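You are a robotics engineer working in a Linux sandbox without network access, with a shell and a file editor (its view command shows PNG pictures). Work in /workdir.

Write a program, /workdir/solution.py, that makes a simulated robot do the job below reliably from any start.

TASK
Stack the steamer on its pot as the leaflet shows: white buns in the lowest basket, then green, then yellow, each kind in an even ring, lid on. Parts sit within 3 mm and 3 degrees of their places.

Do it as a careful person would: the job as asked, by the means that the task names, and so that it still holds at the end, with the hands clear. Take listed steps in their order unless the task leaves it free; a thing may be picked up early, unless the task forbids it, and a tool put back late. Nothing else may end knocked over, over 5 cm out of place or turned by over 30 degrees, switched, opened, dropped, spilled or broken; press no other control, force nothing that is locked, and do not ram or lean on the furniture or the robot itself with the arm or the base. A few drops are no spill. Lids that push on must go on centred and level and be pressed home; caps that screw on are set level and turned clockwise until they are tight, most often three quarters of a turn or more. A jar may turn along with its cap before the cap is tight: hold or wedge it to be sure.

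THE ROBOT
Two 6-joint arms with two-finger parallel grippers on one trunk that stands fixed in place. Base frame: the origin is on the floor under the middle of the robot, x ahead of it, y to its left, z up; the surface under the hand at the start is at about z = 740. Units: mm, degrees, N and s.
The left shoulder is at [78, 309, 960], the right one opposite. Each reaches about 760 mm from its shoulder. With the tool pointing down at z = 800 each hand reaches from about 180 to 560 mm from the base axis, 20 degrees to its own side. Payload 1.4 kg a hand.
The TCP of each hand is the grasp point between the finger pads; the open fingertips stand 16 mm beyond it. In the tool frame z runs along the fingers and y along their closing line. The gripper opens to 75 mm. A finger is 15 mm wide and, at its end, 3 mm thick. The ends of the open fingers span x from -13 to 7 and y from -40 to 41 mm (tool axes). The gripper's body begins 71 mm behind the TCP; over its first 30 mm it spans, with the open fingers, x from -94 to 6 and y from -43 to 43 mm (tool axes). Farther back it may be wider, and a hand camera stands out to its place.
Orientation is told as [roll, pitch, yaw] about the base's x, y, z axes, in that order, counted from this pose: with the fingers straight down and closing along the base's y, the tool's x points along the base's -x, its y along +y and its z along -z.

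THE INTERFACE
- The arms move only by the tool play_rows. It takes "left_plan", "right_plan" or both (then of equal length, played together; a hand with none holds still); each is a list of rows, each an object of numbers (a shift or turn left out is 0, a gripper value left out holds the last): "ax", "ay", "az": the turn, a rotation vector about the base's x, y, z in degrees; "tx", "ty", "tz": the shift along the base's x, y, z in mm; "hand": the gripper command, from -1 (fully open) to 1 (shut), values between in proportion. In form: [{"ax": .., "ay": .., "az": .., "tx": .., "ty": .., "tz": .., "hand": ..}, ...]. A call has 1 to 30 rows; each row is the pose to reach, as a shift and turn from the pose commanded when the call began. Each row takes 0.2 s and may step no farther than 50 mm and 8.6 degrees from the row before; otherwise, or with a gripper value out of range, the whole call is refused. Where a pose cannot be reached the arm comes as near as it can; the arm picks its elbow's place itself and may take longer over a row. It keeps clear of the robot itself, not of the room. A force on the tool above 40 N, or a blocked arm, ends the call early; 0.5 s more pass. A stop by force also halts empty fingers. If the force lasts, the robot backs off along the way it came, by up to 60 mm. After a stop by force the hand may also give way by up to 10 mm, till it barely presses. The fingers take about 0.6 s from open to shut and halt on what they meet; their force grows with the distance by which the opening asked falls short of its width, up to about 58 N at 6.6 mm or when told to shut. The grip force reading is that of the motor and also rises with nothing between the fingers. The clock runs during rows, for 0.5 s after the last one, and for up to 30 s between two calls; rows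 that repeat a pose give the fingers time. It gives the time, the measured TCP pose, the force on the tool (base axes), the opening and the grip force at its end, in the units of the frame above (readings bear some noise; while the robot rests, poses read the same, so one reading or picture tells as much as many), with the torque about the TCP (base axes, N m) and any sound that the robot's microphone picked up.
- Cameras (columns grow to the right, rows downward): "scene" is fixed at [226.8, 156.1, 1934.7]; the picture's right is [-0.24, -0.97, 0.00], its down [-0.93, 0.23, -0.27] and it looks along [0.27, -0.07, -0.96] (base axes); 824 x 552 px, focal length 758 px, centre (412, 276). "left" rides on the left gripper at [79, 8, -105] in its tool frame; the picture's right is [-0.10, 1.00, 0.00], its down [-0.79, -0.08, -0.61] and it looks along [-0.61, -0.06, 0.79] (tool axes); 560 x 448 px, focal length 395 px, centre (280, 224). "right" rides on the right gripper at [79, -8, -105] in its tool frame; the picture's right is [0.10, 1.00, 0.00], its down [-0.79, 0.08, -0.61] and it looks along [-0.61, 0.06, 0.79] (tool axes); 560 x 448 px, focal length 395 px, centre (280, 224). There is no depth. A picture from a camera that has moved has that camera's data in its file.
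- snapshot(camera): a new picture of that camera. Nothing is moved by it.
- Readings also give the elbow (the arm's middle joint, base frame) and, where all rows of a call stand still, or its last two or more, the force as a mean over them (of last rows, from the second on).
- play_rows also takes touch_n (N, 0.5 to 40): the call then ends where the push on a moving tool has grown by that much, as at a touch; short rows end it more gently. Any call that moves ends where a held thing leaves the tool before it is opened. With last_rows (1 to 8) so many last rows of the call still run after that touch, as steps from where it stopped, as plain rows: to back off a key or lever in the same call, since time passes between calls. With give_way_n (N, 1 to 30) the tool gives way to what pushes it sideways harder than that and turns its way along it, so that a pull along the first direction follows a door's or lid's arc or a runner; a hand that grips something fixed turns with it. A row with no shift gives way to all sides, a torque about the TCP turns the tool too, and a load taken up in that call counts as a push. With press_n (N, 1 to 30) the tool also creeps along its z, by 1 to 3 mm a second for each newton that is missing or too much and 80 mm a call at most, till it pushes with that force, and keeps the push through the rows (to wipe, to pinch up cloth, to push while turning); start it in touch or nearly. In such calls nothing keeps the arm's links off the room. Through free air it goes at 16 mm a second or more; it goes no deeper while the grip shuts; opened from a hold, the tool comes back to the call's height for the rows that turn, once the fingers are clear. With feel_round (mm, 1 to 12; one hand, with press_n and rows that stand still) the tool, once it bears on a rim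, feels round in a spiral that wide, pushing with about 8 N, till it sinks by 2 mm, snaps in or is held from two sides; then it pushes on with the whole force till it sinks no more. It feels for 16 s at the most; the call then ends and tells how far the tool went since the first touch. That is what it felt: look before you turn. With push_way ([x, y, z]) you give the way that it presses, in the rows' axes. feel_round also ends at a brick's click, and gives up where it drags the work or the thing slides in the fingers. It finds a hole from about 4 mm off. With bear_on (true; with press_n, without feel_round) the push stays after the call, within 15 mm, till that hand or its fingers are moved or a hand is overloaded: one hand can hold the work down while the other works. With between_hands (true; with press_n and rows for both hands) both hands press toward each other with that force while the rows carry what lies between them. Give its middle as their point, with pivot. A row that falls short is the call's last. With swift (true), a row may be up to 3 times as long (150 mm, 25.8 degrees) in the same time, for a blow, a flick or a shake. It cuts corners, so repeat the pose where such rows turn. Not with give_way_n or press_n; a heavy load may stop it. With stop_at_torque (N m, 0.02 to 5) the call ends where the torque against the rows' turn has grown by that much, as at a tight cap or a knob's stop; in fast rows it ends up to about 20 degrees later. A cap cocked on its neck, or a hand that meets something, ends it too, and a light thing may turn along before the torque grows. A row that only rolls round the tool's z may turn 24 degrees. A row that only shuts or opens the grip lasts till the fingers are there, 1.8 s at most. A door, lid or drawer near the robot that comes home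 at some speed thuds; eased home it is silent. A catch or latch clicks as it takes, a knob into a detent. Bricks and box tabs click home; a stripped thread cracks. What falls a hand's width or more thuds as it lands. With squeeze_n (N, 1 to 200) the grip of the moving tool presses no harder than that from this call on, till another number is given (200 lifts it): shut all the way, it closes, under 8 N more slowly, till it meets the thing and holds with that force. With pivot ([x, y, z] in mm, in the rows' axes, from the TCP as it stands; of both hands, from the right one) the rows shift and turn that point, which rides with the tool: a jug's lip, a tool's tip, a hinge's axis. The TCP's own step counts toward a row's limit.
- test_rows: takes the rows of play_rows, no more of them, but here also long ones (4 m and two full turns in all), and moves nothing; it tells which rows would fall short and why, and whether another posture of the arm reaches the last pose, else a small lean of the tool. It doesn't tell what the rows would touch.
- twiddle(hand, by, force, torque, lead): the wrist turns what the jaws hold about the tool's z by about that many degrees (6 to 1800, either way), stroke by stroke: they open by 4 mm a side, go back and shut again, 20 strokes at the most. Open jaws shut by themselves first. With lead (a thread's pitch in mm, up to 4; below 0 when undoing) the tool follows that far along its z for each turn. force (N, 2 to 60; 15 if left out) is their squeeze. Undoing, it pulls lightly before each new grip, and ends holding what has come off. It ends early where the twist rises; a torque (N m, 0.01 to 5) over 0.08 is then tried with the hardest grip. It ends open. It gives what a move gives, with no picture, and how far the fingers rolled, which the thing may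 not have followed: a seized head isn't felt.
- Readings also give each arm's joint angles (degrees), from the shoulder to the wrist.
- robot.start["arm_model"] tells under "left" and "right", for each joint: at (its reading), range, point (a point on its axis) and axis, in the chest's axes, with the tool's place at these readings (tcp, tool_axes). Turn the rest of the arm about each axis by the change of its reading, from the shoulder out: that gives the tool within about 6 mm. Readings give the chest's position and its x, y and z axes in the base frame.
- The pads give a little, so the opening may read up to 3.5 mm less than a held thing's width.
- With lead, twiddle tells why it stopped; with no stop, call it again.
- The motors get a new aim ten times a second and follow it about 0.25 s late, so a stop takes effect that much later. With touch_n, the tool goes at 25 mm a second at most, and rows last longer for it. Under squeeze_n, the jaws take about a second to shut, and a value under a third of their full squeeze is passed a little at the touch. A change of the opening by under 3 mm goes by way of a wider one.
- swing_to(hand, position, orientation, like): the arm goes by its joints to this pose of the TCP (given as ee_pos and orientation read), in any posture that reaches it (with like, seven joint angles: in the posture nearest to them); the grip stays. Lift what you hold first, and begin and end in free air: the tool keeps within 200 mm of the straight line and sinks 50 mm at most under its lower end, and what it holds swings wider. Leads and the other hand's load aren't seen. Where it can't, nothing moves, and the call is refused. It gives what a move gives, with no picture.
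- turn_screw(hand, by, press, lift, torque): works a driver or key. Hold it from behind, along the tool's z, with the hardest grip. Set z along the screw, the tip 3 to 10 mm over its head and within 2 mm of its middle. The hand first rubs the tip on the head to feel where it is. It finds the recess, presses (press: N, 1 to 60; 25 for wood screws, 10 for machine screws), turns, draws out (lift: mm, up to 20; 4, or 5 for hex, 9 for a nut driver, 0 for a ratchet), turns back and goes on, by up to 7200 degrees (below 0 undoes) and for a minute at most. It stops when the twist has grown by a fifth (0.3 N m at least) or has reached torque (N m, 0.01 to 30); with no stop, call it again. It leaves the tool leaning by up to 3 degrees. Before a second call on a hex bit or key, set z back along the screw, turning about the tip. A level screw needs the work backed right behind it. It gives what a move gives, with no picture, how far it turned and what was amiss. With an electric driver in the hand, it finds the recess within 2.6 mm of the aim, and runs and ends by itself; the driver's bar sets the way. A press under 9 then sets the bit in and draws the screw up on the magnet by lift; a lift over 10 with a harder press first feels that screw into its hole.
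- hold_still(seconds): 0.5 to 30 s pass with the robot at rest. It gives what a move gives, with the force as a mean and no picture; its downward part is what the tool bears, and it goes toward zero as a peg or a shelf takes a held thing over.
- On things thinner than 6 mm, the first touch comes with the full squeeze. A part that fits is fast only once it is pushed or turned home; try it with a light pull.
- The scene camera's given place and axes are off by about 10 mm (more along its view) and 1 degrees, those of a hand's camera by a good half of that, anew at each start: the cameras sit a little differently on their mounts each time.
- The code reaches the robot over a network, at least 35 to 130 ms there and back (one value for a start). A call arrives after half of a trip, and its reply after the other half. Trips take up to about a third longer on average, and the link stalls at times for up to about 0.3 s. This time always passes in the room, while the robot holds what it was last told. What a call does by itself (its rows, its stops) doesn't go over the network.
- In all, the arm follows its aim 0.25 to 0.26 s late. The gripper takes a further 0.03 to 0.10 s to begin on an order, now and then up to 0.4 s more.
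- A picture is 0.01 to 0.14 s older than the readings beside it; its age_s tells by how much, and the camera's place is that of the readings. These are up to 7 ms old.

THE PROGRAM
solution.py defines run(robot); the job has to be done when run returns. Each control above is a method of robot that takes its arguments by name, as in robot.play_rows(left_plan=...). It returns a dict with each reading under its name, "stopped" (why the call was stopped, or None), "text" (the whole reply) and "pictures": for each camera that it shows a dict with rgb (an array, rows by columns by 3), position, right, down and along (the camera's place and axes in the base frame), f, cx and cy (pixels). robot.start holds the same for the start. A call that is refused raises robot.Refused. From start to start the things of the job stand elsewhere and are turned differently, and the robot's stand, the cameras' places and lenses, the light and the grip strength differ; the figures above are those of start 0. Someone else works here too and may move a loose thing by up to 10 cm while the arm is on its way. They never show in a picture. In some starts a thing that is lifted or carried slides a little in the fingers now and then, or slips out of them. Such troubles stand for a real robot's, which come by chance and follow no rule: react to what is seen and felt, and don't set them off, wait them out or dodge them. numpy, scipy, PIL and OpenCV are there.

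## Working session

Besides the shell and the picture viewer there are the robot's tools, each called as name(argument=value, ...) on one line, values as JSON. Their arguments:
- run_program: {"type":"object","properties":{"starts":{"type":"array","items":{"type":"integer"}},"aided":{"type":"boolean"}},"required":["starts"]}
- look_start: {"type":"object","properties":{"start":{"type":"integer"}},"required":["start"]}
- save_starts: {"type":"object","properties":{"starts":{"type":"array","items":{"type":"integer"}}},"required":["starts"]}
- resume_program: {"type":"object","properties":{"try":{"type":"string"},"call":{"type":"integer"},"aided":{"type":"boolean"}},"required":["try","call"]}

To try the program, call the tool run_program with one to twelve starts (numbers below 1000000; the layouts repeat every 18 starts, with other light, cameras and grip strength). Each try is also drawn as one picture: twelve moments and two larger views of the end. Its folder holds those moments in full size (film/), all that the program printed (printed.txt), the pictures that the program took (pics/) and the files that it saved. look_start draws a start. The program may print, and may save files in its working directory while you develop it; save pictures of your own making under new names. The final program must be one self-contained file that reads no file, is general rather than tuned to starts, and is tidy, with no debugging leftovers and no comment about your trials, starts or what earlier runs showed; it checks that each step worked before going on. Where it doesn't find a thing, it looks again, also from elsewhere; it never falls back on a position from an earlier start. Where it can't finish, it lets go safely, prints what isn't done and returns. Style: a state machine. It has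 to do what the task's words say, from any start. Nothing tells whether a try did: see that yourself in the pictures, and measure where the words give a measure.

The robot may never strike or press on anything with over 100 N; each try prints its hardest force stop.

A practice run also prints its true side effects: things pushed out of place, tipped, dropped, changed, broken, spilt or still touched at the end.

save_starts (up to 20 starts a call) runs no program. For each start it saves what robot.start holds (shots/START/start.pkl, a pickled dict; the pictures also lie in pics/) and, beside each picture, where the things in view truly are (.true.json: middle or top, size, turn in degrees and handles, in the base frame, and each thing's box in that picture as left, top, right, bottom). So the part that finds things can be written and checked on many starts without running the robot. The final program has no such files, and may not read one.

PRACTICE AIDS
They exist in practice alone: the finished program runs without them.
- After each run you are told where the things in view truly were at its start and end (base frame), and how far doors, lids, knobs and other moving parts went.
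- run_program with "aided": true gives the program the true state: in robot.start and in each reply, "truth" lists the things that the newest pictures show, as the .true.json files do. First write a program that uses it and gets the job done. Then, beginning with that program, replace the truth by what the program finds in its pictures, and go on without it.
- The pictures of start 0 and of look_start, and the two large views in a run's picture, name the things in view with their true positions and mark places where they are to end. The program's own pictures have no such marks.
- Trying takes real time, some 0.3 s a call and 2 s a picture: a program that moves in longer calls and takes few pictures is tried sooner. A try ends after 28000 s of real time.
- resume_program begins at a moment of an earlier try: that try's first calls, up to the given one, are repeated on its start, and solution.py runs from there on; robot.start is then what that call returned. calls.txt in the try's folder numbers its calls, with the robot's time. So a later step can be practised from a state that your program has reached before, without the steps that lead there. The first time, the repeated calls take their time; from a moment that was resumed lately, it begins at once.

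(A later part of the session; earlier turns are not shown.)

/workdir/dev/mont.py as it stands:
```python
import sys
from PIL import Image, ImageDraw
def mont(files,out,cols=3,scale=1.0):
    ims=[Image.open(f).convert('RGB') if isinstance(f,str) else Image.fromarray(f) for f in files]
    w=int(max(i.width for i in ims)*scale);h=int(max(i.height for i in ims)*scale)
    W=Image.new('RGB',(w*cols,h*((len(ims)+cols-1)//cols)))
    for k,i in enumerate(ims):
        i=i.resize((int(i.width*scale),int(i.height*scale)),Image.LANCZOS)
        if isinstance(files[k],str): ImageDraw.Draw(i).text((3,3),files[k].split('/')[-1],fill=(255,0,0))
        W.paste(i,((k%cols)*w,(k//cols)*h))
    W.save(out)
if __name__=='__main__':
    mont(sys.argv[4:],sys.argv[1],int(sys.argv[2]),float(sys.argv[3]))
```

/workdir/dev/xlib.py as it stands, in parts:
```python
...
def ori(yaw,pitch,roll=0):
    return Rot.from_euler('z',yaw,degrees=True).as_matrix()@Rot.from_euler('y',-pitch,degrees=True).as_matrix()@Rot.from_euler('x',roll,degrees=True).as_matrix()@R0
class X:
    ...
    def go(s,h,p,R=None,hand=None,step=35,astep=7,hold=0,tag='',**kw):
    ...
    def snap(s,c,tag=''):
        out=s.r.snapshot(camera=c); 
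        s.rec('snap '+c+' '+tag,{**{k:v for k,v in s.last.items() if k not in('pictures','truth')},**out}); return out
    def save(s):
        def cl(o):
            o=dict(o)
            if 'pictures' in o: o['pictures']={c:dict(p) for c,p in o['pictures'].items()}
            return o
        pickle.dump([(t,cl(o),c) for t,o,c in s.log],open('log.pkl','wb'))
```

View /workdir/dev/m.png

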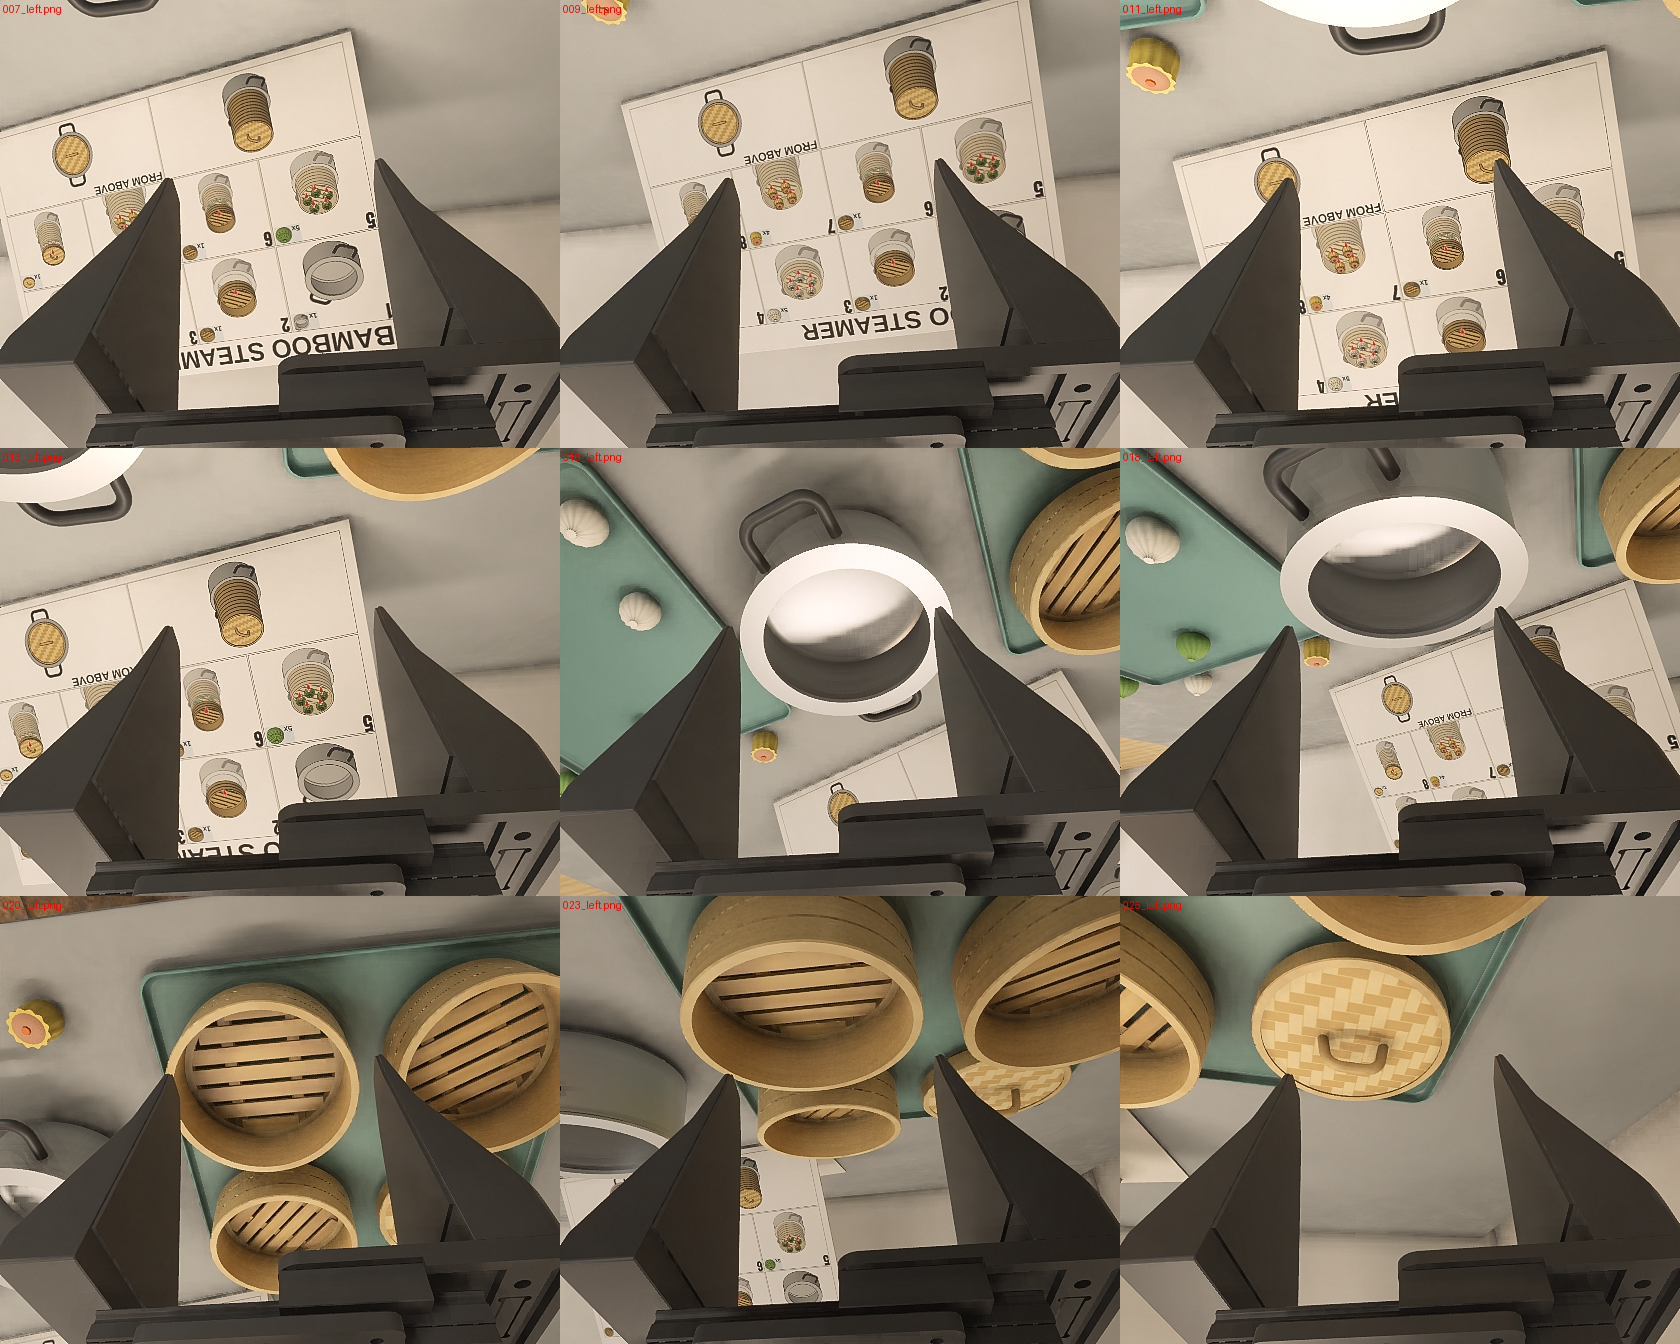

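```bash
cd /workdir; cat > dev/cam.py <<'EOF'
import numpy as np
def ray(p,u,v):
    d=np.array(p['along'])+np.array(p['right'])*(u-p['cx'])/p['f']+np.array(p['down'])*(v-p['cy'])/p['f']
    return d/np.linalg.norm(d)
def onz(p,u,v,z):
    d=ray(p,u,v); return np.array(p['position'])+d*(z-p['position'][2])/d[2]
def proj(p,X):
    X=np.asarray(X,float)-p['position']; z=X@p['along']
    return np.stack([p['cx']+p['f']*(X@p['right'])/z,p['cy']+p['f']*(X@p['down'])/z],-1)
EOF
python3 -c "
import sys; sys.path.insert(0,'dev')
from cam import *; import pickle
P=lambda i:pickle.load(open(f'shots/{i}/start.pkl','rb'))['pictures']['scene']
p=P(8);print(onz(p,335,128,740),onz(p,548,157,740))
p=P(0);a,b=onz(p,258,216,740),onz(p,487,115,740);print(a,b,np.linalg.norm(a-b))
# top-left corner: lies in vertical plane through a normal to edge
e=(b-a)/np.linalg.norm(b-a); d=ray(p,175,57); t=((a-p['position'])@e)/(d@e); print(p['position']+t*d)
p=P(6);a,b=onz(p,446,120,740),onz(p,553,241,740);print(a,b,np.linalg.norm(a-b))
e=(b-a)/np.linalg.norm(b-a); d=ray(p,650,112); t=((b-p['position'])@e)/(d@e); print(p['position']+t*d)
p=P(1);print(onz(p,448,246,740),onz(p,517,296,740))
"

```

```text
[645.96432307 453.83813819 740.        ] [619.76083555  19.73930332 740.        ]
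[719.10592201 300.71663931 740.        ] [ 808.03968595 -121.46796807  740.        ] 431.4499473626232
[ 799.51268528  317.65443377 1104.89600384]
[785.65150413 586.41106841 740.        ] [773.10634224 164.51517778 740.        ] 422.0823659216964
[925.25392796 159.99103773 995.64852407]
[630.34114517 295.02870346 740.        ] [647.85405192 -51.37553628 740.        ]
```

```bash
cd /workdir; cat > dev/e2.py <<'EOF'
def run(robot):
    x=X(robot)
    try:
        x.go('right',[300,-400,1000],ori(0,0))
        x.go('left',[520,220,1000],ori(0,40))
        x.go('left',[670,190,940],ori(0,48)); x.snap('left','leaf3')
        x.go('left',[680,290,940],ori(0,48)); x.snap('left','leaf2')
        x.go('left',[660,90,940],ori(0,50)); x.snap('left','leaf4')
        x.go('left',[635,90,875],ori(0,42)); x.snap('left','leaf8')
        x.go('left',[645,190,870],ori(0,40)); x.snap('left','leaf7')
        x.go('left',[650,290,870],ori(0,40)); x.snap('left','leaf6')
        x.go('left',[655,395,870],ori(0,40)); x.snap('left','leaf5')
        x.go('left',[610,340,830],ori(0,28)); x.snap('left','leafA')
        x.go('left',[600,130,820],ori(0,28)); x.snap('left','leafB')
        x.go('left',[500,130,950],ori(0,28))
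        x.snap('scene')
    finally:
        x.save()
EOF
cat dev/xlib.py dev/e2.py > solution.py
```

```text
(no output)
```

run_program(starts=[8])

```text
start 8: the program ran to its end; ended at 19 s after 22 calls; force stops 0; side effects: none; picture: runs/004_start8/film.png
truly, at the start (base frame, mm): steamer pot middle [398.0, 232.0, 777.0], turned -89.0 degrees; bamboo basket middle [294.0, 448.0, 771.0], turned -88.0 degrees; pork bun middle [316.0, -188.0, 754.0], turned 127.0 degrees; pork bun middle [182.0, -69.0, 754.0], turned -42.0 degrees; pork bun middle [473.0, -90.0, 758.0], turned 122.0 degrees; pork bun middle [321.0, 1.0, 758.0], turned -170.0 degrees; pork bun middle [376.0, -151.0, 758.0], turned 149.0 degrees; bamboo basket middle [288.0, 614.0, 771.0], turned -63.0 degrees; spinach bun middle [205.0, 96.0, 754.0], turned -145.0 degrees; spinach bun middle [208.0, 166.0, 754.0], turned 109.0 degrees; spinach bun middle [552.0, 46.0, 754.0], turned 156.0 degrees; spinach bun middle [345.0, -52.0, 758.0], turned 18.0 degrees; spinach bun middle [329.0, 109.0, 758.0], turned 134.0 degrees; bamboo basket middle [460.0, 454.0, 771.0], turned -38.0 degrees; open dumpling middle [246.0, -147.0, 759.0], turned -166.0 degrees; open dumpling middle [230.0, 223.0, 755.0], turned 164.0 degrees
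truly, at the end (base frame, mm): steamer pot middle [398.0, 232.0, 777.0], turned -89.0 degrees; bamboo basket middle [294.0, 448.0, 771.0], turned -88.0 degrees; pork bun middle [316.0, -188.0, 754.0], turned 127.0 degrees; pork bun middle [182.0, -69.0, 754.0], turned -42.0 degrees; pork bun middle [473.0, -90.0, 758.0], turned 122.0 degrees; pork bun middle [321.0, 1.0, 758.0], turned -170.0 degrees; pork bun middle [376.0, -151.0, 758.0], turned 149.0 degrees; bamboo basket middle [288.0, 614.0, 771.0], turned -63.0 degrees; spinach bun middle [205.0, 96.0, 754.0], turned -145.0 degrees; spinach bun middle [208.0, 166.0, 754.0], turned 109.0 degrees; spinach bun middle [552.0, 46.0, 754.0], turned 156.0 degrees; spinach bun middle [345.0, -52.0, 758.0], turned 18.0 degrees; spinach bun middle [329.0, 109.0, 758.0], turned 134.0 degrees; bamboo basket middle [460.0, 454.0, 771.0], turned -38.0 degrees; open dumpling middle [246.0, -147.0, 759.0], turned -166.0 degrees; open dumpling middle [230.0, 223.0, 755.0], turned 164.0 degrees
 right t 2.8 cmd [ 300. -400. 1000.] err [ 1.4 -2.5 -2.2] [-0.5  0.2  0.1] F [-4.7, 1.6, -3.8] w 74.8 0.0 pics []
 left t 4.6 cmd [ 520.  220. 1000.] err [-1.6 -3.2  3.4] [-0.2 -0.3 -0.2] F [3.7, -0.8, 2.8] w 75.0 0.1 pics []
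 left t 6.1 cmd [670. 190. 940.] err [-2.5  0.2  1.7] [-0.3 -0.2 -0.1] F [-8.0, 2.0, -1.8] w 75.0 0.0 pics []
 left t 7.3 cmd [680. 290. 940.] err [0.  0.6 0.7] [-0.1 -0.   0.3] F [2.8, 0.6, 0.0] w 75.0 0.0 pics []
 left t 9.2 cmd [660.  90. 940.] err [-0.4 -1.   2. ] [-0.1  0.  -0.2] F [-14.6, 7.0, -3.0] w 75.0 0.1 pics []
 left t 10.2 cmd [635.  90. 875.] err [2.8 2.5 3.9] [ 0.2 -0.4  0.2] F [-7.7, 2.5, 0.0] w 75.0 0.1 pics []
 left t 11.4 cmd [645. 190. 870.] err [ 1.1 -1.  -4.3] [-0.1  0.3  0.3] F [12.4, -3.6, 0.2] w 75.0 0.1 pics []
 left t 12.6 cmd [650. 290. 870.] err [-3.7  3.  -4.2] [0.1 0.4 0.2] F [-2.1, -0.9, -0.4] w 75.0 0.1 pics []
 left t 14.0 cmd [655. 395. 870.] err [-1.  -1.2  1.5] [ 0.1 -0.4  0.1] F [2.9, 0.1, 0.3] w 75.0 0.0 pics []
 left t 15.2 cmd [610. 340. 830.] err [0.8 0.8 0.2] [ 0.1 -0.5 -0.2] F [8.5, 0.7, 0.5] w 75.0 0.1 pics []
 left t 17.3 cmd [600. 130. 820.] err [-0.4 -2.4  0.1] [-0.1 -0.4 -0.2] F [-5.1, 2.0, 1.1] w 75.0 0.1 pics []
 left t 18.9 cmd [500. 130. 950.] err [ 3.6 -1.5  0.7] [-0.  -0.1 -0.2] F [8.4, -2.6, 1.0] w 75.0 0.2 pics []
```

```bash
cd /workdir; python3 -c "
import sys,glob; sys.path.insert(0,'dev')
from mont import mont
from PIL import Image; import numpy as np
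fs=sorted(glob.glob('runs/004_start8/pics/*left.png'))[1:]
mont([np.array(Image.open(f))[::-1,::-1].copy() for f in fs],'dev/m.png',3,1)
print(fs)"
```

```text
['runs/004_start8/pics/005_left.png', 'runs/004_start8/pics/007_left.png', 'runs/004_start8/pics/009_left.png', 'runs/004_start8/pics/011_left.png', 'runs/004_start8/pics/014_left.png', 'runs/004_start8/pics/016_left.png', 'runs/004_start8/pics/018_left.png', 'runs/004_start8/pics/020_left.png', 'runs/004_start8/pics/023_left.png']
```

View /workdir/dev/m.png

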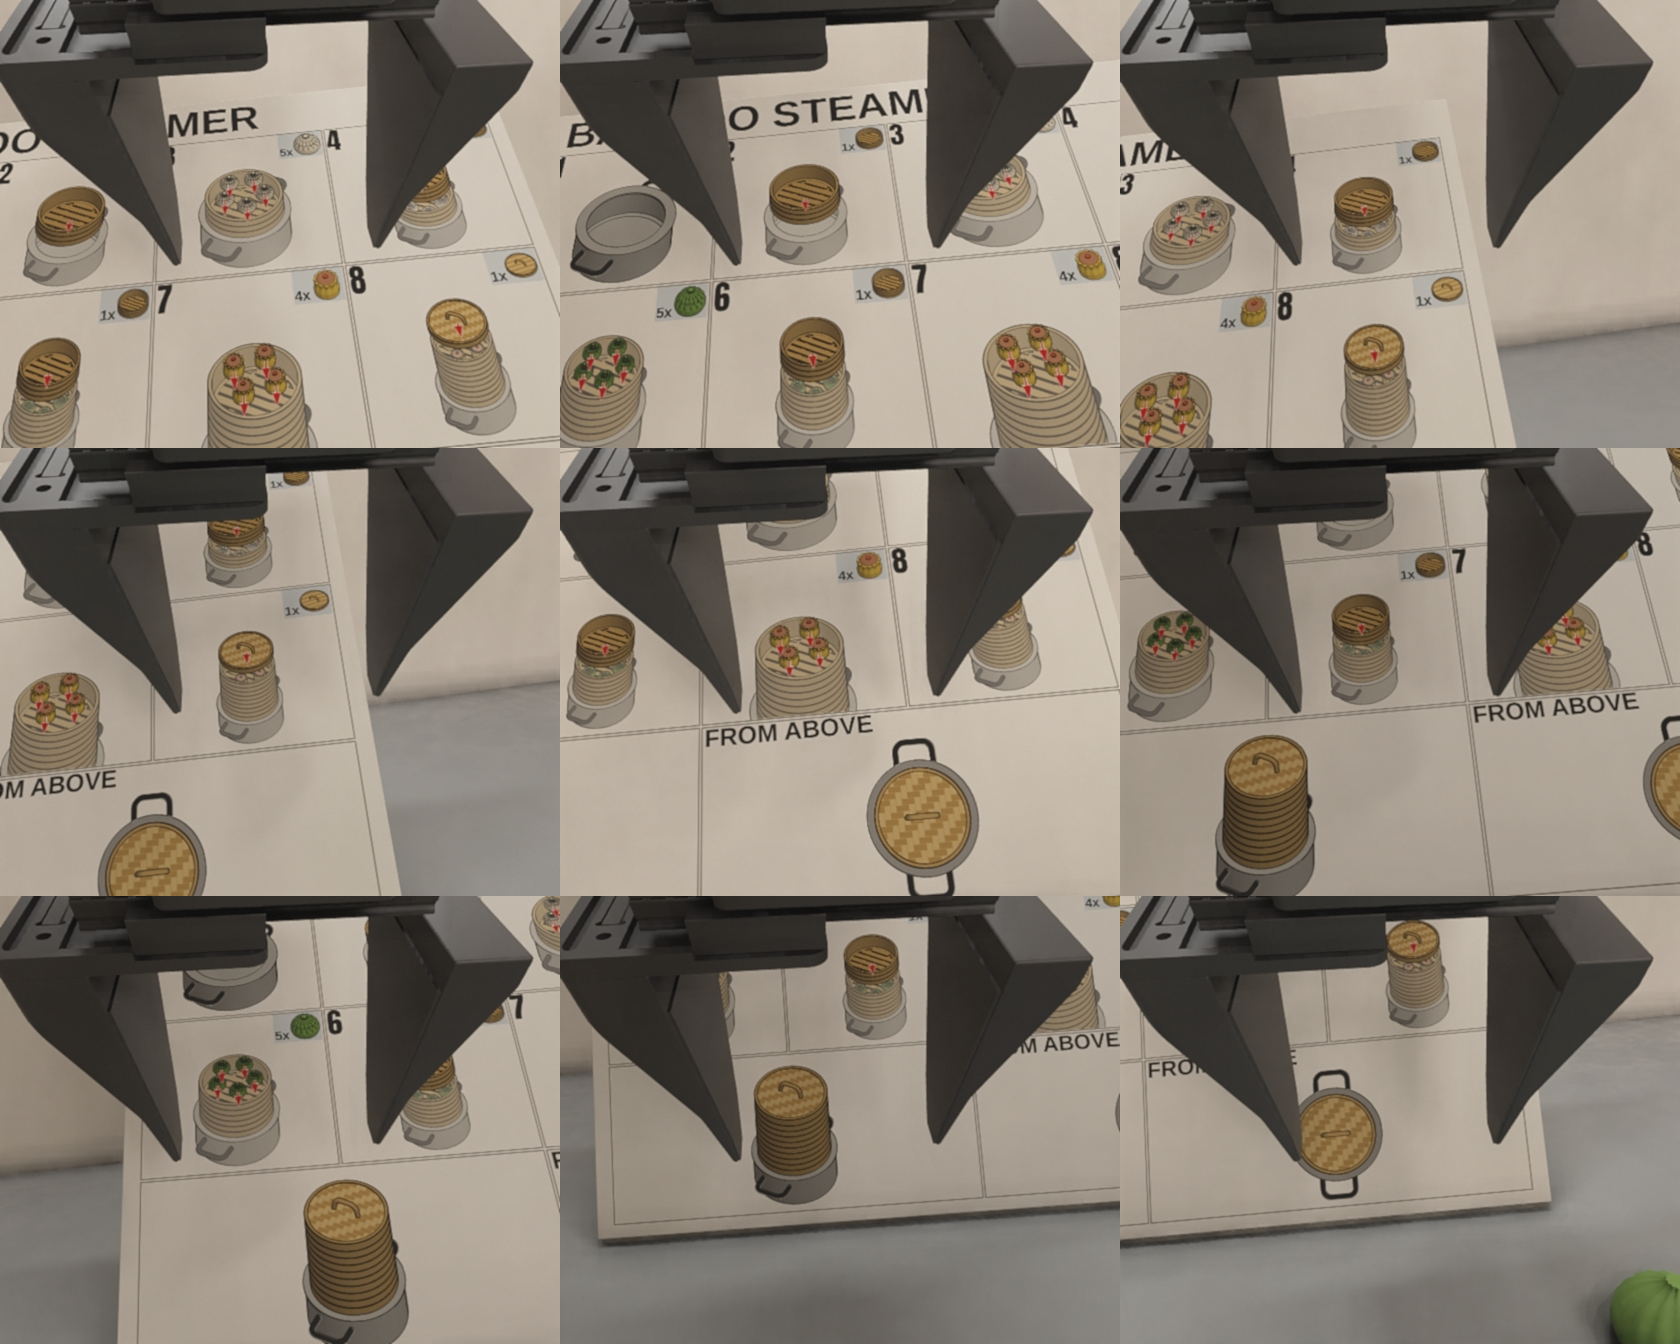

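```bash
cd /workdir; cat > dev/rect.py <<'EOF'
import sys,pickle,cv2,numpy as np; sys.path.insert(0,'dev')
from cam import *
L=pickle.load(open('runs/004_start8/log.pkl','rb'))
P=[o['pictures']['left'] for t,o,c in L if t.startswith('snap left')]
a=np.array([646,454,740.]);b=np.array([620,20,740.]);e=(b-a)/np.linalg.norm(b-a)
n=np.array([-e[1],e[0],0]);up=n*0.5+np.array([0,0,.866])
S=6
def H(p):
    uv=np.float32([[0,0],[420,0],[420,297],[0,297]])
    X=np.array([a+u*e+(297-v)*up for u,v in uv])
    return cv2.getPerspectiveTransform(uv*S,np.float32(proj(p,X)))
def mask(p):
    g=p['rgb'].max(2); med=np.median([q['rgb'].mean(2) for q in P],0); sd=np.std([q['rgb'].mean(2) for q in P],0)
    m=(np.max([q['rgb'].mean(2) for q in P],0)>140).astype(np.uint8)
    return cv2.erode(m,np.ones((9,9)))
M=mask(P[0])
sift=cv2.SIFT_create(contrastThreshold=0.01)
F=[sift.detectAndCompute(cv2.resize(cv2.cvtColor(p['rgb'],cv2.COLOR_RGB2GRAY),None,fx=2,fy=2,interpolation=cv2.INTER_CUBIC),cv2.resize(M,None,fx=2,fy=2)) for p in P]
def sr(ref,box,name,Z=8):
    # super-resolve box (x0,y0,x1,y1 in the 180-degree turned ref picture)
    x0,y0,x1,y1=box
    T=np.array([[-1/Z,0,559-x0],[0,-1/Z,447-y0],[0,0,1]])
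    size=((x1-x0)*Z,(y1-y0)*Z)
    R=cv2.warpPerspective(P[ref]['rgb'],T,size,flags=cv2.INTER_CUBIC|cv2.WARP_INVERSE_MAP)
    Image=R
    cv2.imwrite(name,R[...,::-1])
    return R
A=sr(0,(190,155,310,275),'dev/p3.png',6)
B=sr(0,(195,328,315,448),'dev/p7.png',6)
C=sr(6,(180,150,300,270),'dev/p5.png',6)
D=sr(1,(180,155,300,275),'dev/p2.png',6)
cv2.imwrite('dev/m.png',np.vstack([np.hstack([A,B]),np.hstack([C,D])])[...,::-1])
EOF
python3 dev/rect.py
```

```text
(no output)
```

View /workdir/dev/m.png

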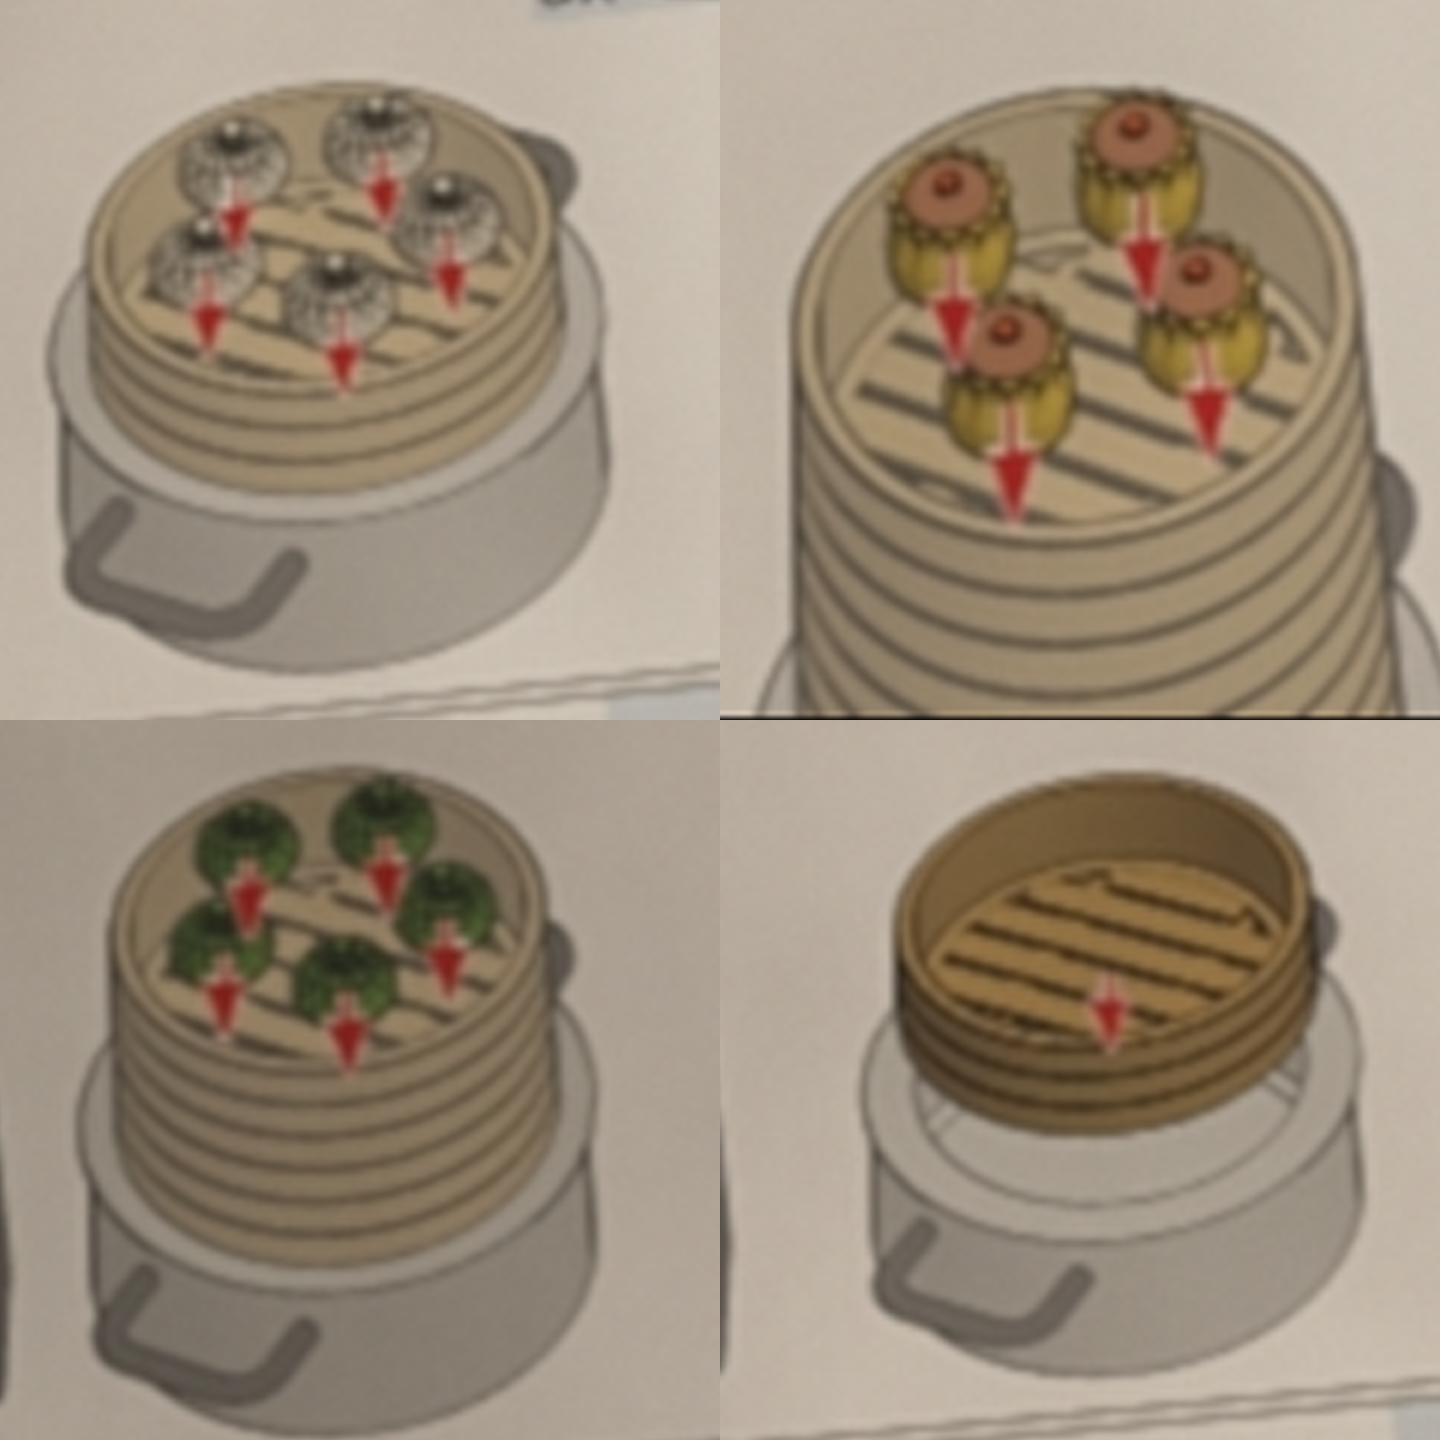

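```bash
cd /workdir; cat > dev/e3.py <<'EOF'
def run(robot):
    x=X(robot)
    try:
        x.go('right',[380,-470,900],ori(-20,10))
        for g in (-1,-0.4,0.1,0.55,1):
            x.go('right',[380,-470,900],hand=g,hold=4); x.snap('right','finger')
        x.go('right',[400,-70,880],ori(35,0),hand=0)
        x.go('left',[330,60,930],ori(-55,45),hand=-1); x.snap('left','side')
        x.go('right',[400,-70,880],ori(-55,0)); x.snap('left','back')
        x.go('right',[400,-70,880],ori(-10,0)); x.snap('left','obl')
        x.go('right',[400,-70,880],ori(80,0)); x.snap('left','obl2')
        x.go('right',[400,-70,880],ori(125,0)); x.snap('left','front')
        x.go('right',[380,-300,900],ori(0,0),hand=-1)
        # friction
        x.go('left',[500,140,900],ori(-20,25))
        for d in ([2,0,0],)*5+([-2,0,0],)*7+([0,2,0],)*5+([0,-2,0],)*7+([0,0,2],)*5+([0,0,-2],)*7:
            x.go('left',x.cmd['left'][0]+d,tag='fr')
        x.go('left',[330,250,900],ori(-20,25))
        x.go('left',[345,235,790],ori(30,48)); x.snap('left','basket side')
        x.go('left',[330,250,900],ori(-20,25))
        x.go('left',[300,205,770],ori(-25,45)); x.snap('left','dumpling side')
        x.go('left',[300,140,770],ori(-35,45)); x.snap('left','bun side')
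        x.go('left',[300,140,900],ori(-35,45))
    finally:
        x.save()
EOF
cat dev/xlib.py dev/e3.py > solution.py
```

```text
(no output)
```

run_program(starts=[0], aided=true)

```text
start 0: the program ran to its end; ended at 76 s after 69 calls; force stops 0; side effects: none; picture: runs/005_start0/film.png
truly, at the start (base frame, mm): steamer pot middle [513.0, 140.0, 777.0], turned -90.0 degrees; bamboo basket middle [406.0, 350.0, 771.0], turned -91.0 degrees; pork bun middle [643.0, -216.0, 754.0], turned -123.0 degrees; pork bun middle [343.0, 110.0, 754.0], turned 163.0 degrees; pork bun middle [439.0, -22.0, 758.0], turned 69.0 degrees; pork bun middle [407.0, -235.0, 758.0], turned -134.0 degrees; pork bun middle [362.0, -3.0, 758.0], turned -137.0 degrees; bamboo basket middle [408.0, 516.0, 771.0], turned -66.0 degrees; spinach bun middle [352.0, -319.0, 754.0], turned -174.0 degrees; spinach bun middle [596.0, -298.0, 754.0], turned -58.0 degrees; spinach bun middle [523.0, -358.0, 754.0], turned -78.0 degrees; spinach bun middle [405.0, -158.0, 758.0], turned -32.0 degrees; spinach bun middle [563.0, -130.0, 758.0], turned 91.0 degrees; bamboo basket middle [572.0, 347.0, 771.0], turned -41.0 degrees; open dumpling middle [652.0, -32.0, 755.0], turned 96.0 degrees; open dumpling middle [346.0, 184.0, 755.0], turned -29.0 degrees
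truly, at the end (base frame, mm): steamer pot middle [513.0, 140.0, 777.0], turned -90.0 degrees; bamboo basket middle [406.0, 350.0, 771.0], turned -91.0 degrees; pork bun middle [643.0, -216.0, 754.0], turned -123.0 degrees; pork bun middle [343.0, 110.0, 754.0], turned 163.0 degrees; pork bun middle [439.0, -22.0, 758.0], turned 69.0 degrees; pork bun middle [407.0, -235.0, 758.0], turned -134.0 degrees; pork bun middle [362.0, -3.0, 758.0], turned -137.0 degrees; bamboo basket middle [408.0, 516.0, 771.0], turned -66.0 degrees; spinach bun middle [352.0, -319.0, 754.0], turned -174.0 degrees; spinach bun middle [596.0, -298.0, 754.0], turned -58.0 degrees; spinach bun middle [523.0, -358.0, 754.0], turned -78.0 degrees; spinach bun middle [405.0, -158.0, 758.0], turned -32.0 degrees; spinach bun middle [563.0, -130.0, 758.0], turned 91.0 degrees; bamboo basket middle [572.0, 347.0, 771.0], turned -41.0 degrees; open dumpling middle [652.0, -32.0, 755.0], turned 96.0 degrees; open dumpling middle [346.0, 184.0, 755.0], turned -29.0 degrees
.1  1.5 -1.2] [-0.1 -0.1 -0.2] F [-1.9, 0.9, -1.7] w 75.1 0.0 pics []
fr left t 53.0 cmd [496. 142. 900.] err [0.7 0.9 0.7] [-0.2 -0.3 -0.2] F [-2.7, 1.7, -1.1] w 75.1 0.1 pics []
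fr left t 54.0 cmd [496. 140. 900.] err [0.9 0.7 1.7] [-0.3 -0.3 -0.3] F [-4.2, 1.8, -1.1] w 75.1 0.1 pics []
fr left t 54.8 cmd [496. 138. 900.] err [0.4 1.1 1.9] [-0.3 -0.3 -0.3] F [-1.5, 0.8, -0.3] w 75.1 0.0 pics []
fr left t 55.6 cmd [496. 136. 900.] err [0.1 0.3 1.5] [-0.3 -0.3 -0.3] F [3.8, -1.0, 0.7] w 75.1 0.0 pics []
fr left t 56.6 cmd [496. 136. 902.] err [-0.2  0.6 -0.1] [-0.3 -0.2 -0.3] F [-2.2, 0.9, -0.8] w 75.1 0.1 pics []
fr left t 57.4 cmd [496. 136. 904.] err [-0.3  0.3 -0.3] [-0.2 -0.  -0.3] F [-6.4, 3.0, -2.4] w 75.1 0.1 pics []
fr left t 58.2 cmd [496. 136. 906.] err [ 0.7  0.3 -0.1] [-0.3 -0.2 -0.2] F [-1.6, 0.9, -0.7] w 75.1 0.0 pics []
fr left t 59.1 cmd [496. 136. 908.] err [ 0.5  0.3 -0.8] [-0.2 -0.1 -0.2] F [-0.9, 0.2, -1.0] w 75.1 0.1 pics []
fr left t 59.9 cmd [496. 136. 910.] err [ 0.1  0.3 -2.8] [-0.2 -0.  -0.2] F [0.3, 1.0, -0.7] w 75.1 0.1 pics []
fr left t 60.7 cmd [496. 136. 908.] err [ 0.  -0.2 -1. ] [-0.2 -0.  -0.2] F [-2.4, 2.3, 0.5] w 75.1 0.0 pics []
fr left t 61.6 cmd [496. 136. 906.] err [0.4 0.  1.1] [-0.2 -0.1 -0.2] F [1.1, -0.2, 0.9] w 75.1 0.1 pics []
fr left t 62.4 cmd [496. 136. 904.] err [-0.5  0.8  0.4] [-0.2 -0.  -0.2] F [1.2, 0.4, 0.0] w 75.1 0.0 pics []
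fr left t 63.2 cmd [496. 136. 902.] err [-0.4  0.7  1.2] [-0.2 -0.  -0.2] F [3.1, -0.8, 2.5] w 75.1 0.0 pics []
fr left t 64.0 cmd [496. 136. 900.] err [-0.4  0.7  1.8] [-0.2 -0.1 -0.2] F [0.8, -0.3, 0.8] w 75.1 0.1 pics []
fr left t 64.9 cmd [496. 136. 898.] err [-0.1  0.6  2.2] [-0.3 -0.2 -0.2] F [1.1, -0.8, 1.2] w 75.1 0.1 pics []
fr left t 65.7 cmd [496. 136. 896.] err [0.5 0.7 3.5] [-0.3 -0.3 -0.2] F [2.4, -1.2, 2.5] w 75.1 0.1 pics []
 left t 67.5 cmd [330. 250. 900.] err [ 3.3 -1.7 -0.3] [ 0.  -0.2  0. ] F [3.8, -1.2, 0.6] w 75.1 0.1 pics []
 left t 69.8 cmd [345. 235. 790.] err [0.  0.8 0.2] [ 0.1  0.1 -0.1] F [0.8, -2.6, -2.2] w 75.1 0.0 pics []
 left t 72.2 cmd [330. 250. 900.] err [-0.7  0.6  0. ] [-0.1 -0.2  0.3] F [-3.2, 0.1, -1.9] w 75.1 0.0 pics []
 left t 73.6 cmd [300. 205. 770.] err [ 9.3 11.3 32.1] [1.7 3.8 0.8] F [1.8, 1.1, 2.6] w 75.1 0.0 pics []
 left t 74.7 cmd [300. 140. 770.] err [ 7.1  9.9 29.4] [2.4 3.8 0.9] F [-1.7, 3.2, 0.9] w 75.1 0.1 pics []
 left t 76.3 cmd [300. 140. 900.] err [ 6.7  9.  26.9] [2.6 4.  0.9] F [-0.5, 0.4, -2.8] w 75.1 0.1 pics []
```

```bash
cd /workdir; python3 -c "
import pickle,numpy as np
L=pickle.load(open('runs/005_start0/log.pkl','rb'))
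for t,o,c in L:
    if t=='fr': print(c['left'][0],o['left_ee_pos'],o['left_joint angles'])
print(L[-5][1]['text'][:1200])
print([l for l in L if 'snap' in l[0]][0][1]['pictures']['right']['position'])
"; python3 -c "
import sys,glob; sys.path.insert(0,'dev')
from mont import mont
from PIL import Image; import numpy as np
fs=sorted(glob.glob('runs/005_start0/pics/*t.png'))[2:]
fs=[fs[i] for i in (0,2,4,5,6,7,8,9,10)]
mont([np.array(Image.open(f))[::-1,::-1].copy() for f in fs],'dev/m.png',3,1)
print(fs)"
```

```text
[502. 140. 900.] [502.4, 137.9, 902.2] [20.0, 31.8, 0.0, 82.5, 40.2, 89.7, -0.2]
[504. 140. 900.] [504.0, 137.8, 901.2] [20.0, 32.3, 0.0, 82.0, 40.3, 89.6, -0.2]
[506. 140. 900.] [505.8, 138.0, 901.5] [19.9, 32.7, 0.0, 81.3, 40.5, 89.6, -0.2]
[508. 140. 900.] [507.8, 138.2, 901.7] [19.8, 33.1, 0.0, 80.7, 40.8, 89.6, -0.3]
[510. 140. 900.] [509.9, 138.3, 902.5] [19.7, 33.4, 0.0, 79.9, 41.1, 89.6, -0.3]
[508. 140. 900.] [508.9, 138.5, 901.3] [19.7, 33.4, 0.0, 80.2, 41.0, 89.6, -0.2]
[506. 140. 900.] [505.8, 139.4, 897.5] [19.7, 33.4, 0.0, 81.0, 40.9, 89.6, -0.2]
[504. 140. 900.] [504.0, 139.7, 897.2] [19.7, 33.0, 0.0, 81.7, 40.6, 89.6, -0.3]
[502. 140. 900.] [502.6, 140.9, 897.8] [19.7, 32.5, 0.0, 82.3, 40.4, 89.6, -0.3]
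[500. 140. 900.] [500.1, 140.7, 897.1] [19.8, 32.2, 0.0, 82.9, 40.3, 89.6, -0.2]
[498. 140. 900.] [498.4, 140.9, 897.5] [19.8, 31.7, 0.0, 83.6, 40.0, 89.6, -0.2]
[496. 140. 900.] [496.5, 141.8, 898.0] [19.8, 31.2, 0.0, 84.3, 39.8, 89.6, -0.2]
[496. 142. 900.] [496.1, 143.2, 897.7] [19.6, 31.1, 0.0, 84.6, 39.7, 89.6, -0.2]
[496. 144. 900.] [495.1, 143.8, 897.4] [19.6, 30.8, 0.0, 85.0, 39.5, 89.6, -0.3]
[496. 146. 900.] [494.7, 145.8, 897.4] [19.4, 30.6, 0.0, 85.2, 39.5, 89.6, -0.4]
[496. 148. 900.] [495.3, 148.0, 897.6] [19.2, 30.5, 0.0, 85.4, 39.4, 89.6, -0.6]
[496. 150. 900.] [495.4, 149.9, 897.3] [18.9, 30.4, 0.0, 85.7, 39.2, 89.5, -0.9]
[496. 148. 900.] [494.8, 148.2, 896.8] [19.2, 30.4, 0.0, 85.7, 39.2, 89.6, -0.8]
[496. 146. 900.] [494.9, 147.0, 897.8] [19.3, 30.4, 0.0, 85.5, 39.2, 89.6, -0.7]
[496. 144. 900.] [495.9, 145.5, 898.8] [19.4, 30.4, 0.0, 85.3, 39.2, 89.6, -0.7]
[496. 142. 900.] [496.7, 142.9, 900.7] [19.7, 30.5, 0.0, 84.9, 39.3, 89.6, -0.5]
[496. 140. 900.] [496.9, 140.7, 901.7] [20.0, 30.6, 0.0, 84.5, 39.5, 89.7, -0.2]
[496. 138. 900.] [496.4, 139.1, 901.9] [20.2, 30.6, 0.0, 84.5, 39.5, 89.8, 0.0]
[496. 136. 900.] [496.1, 136.3, 901.5] [20.6, 30.8, 0.0, 84.3, 39.5, 90.0, 0.4]
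[496. 136. 902.] [495.8, 136.6, 901.9] [20.5, 30.8, 0.0, 84.1, 39.8, 90.0, 0.3]
[496. 136. 904.] [495.7, 136.3, 903.7] [20.6, 30.9, 0.0, 83.6, 40.5, 90.0, 0.4]
[496. 136. 906.] [496.7, 136.3, 905.9] [20.5, 30.8, 0.0, 83.1, 40.7, 90.0, 0.3]
[496. 136. 908.] [496.5, 136.3, 907.2] [20.5, 30.8, 0.0, 82.9, 41.1, 90.0, 0.3]
[496. 136. 910.] [496.1, 136.3, 907.2] [20.5, 30.8, 0.0, 82.9, 41.2, 90.0, 0.3]
[496. 136. 908.] [496.0, 135.8, 907.0] [20.6, 30.8, 0.0, 82.9, 41.2, 90.0, 0.4]
[496. 136. 906.] [496.4, 136.0, 907.1] [20.5, 30.8, 0.0, 82.9, 41.1, 90.0, 0.4]
[496. 136. 904.] [495.5, 136.8, 904.4] [20.5, 30.8, 0.0, 83.4, 40.7, 90.0, 0.4]
[496. 136. 902.] [495.6, 136.7, 903.2] [20.5, 30.8, 0.0, 83.7, 40.4, 90.0, 0.4]
[496. 136. 900.] [495.6, 136.7, 901.8] [20.5, 30.8, 0.0, 84.1, 40.0, 90.0, 0.4]
[496. 136. 898.] [495.9, 136.6, 900.2] [20.5, 30.8, 0.0, 84.4, 39.5, 90.0, 0.4]
[496. 136. 896.] [496.5, 136.7, 899.5] [20.5, 31.0, 0.0, 84.4, 39.2, 90.0, 0.4]
t: 73.6
left_ee_pos: [309.3, 216.3, 802.1]
left_orientation: [0.0, -40.8, -24.2]
left_wrist_force: [1.8, 1.1, 2.6]
left_moment: [0.03, 0.11, -0.01]
left_gripper_width: 75.1
left_gripper_force: 0.0
left_joint angles: [16.4, -4.2, 0.0, 164.5, -20.8, 84.9, -5.9]
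left_elbow: [61.7, 301.9, 1223.8]
left hand out of reach, approached as far as the arm can: row 4 (row 4: the arm would meet the robot's body; short by 4.0 mm and 1.0 degrees)
right_ee_pos: [381.3, -299.9, 899.3]
right_orientation: [-0.2, 0.0, 0.5]
right_wrist_force: [0.3, -0.3, -0.5]
right_moment: [0.0, -0.03, 0.03]
right_gripper_width: 74.9
right_gripper_force: 0.0
right_joint angles: [0.1, 22.6, 0.0, 95.9, 61.5, 90.2, -0.3]
right_elbow: [180.7, -300.9, 1205.0]
left joints allow a turn about the tool's z of: [100.0, 0.0]
chest position: [-0.1, -0.1, 960.0]
chest axes: [[1.0, 0.0, 0.0], [0.0, 1.0, 0.0], [0.0, 0.0, 1.0]]
[ 282.5 -445.4  989.2]
['runs/005_start0/pics/003_right.png', 'runs/005_start0/pics/008_right.png', 'runs/005_start0/pics/013_right.png', 'runs/005_start0/pics/017_left.png', 'runs/005_start0/pics/019_left.png', 'runs/005_start0/pics/022_left.png', 'runs/005_start0/pics/024_left.png', 'runs/005_start0/pics/027_left.png', 'runs/005_start0/pics/075_left.png']
```

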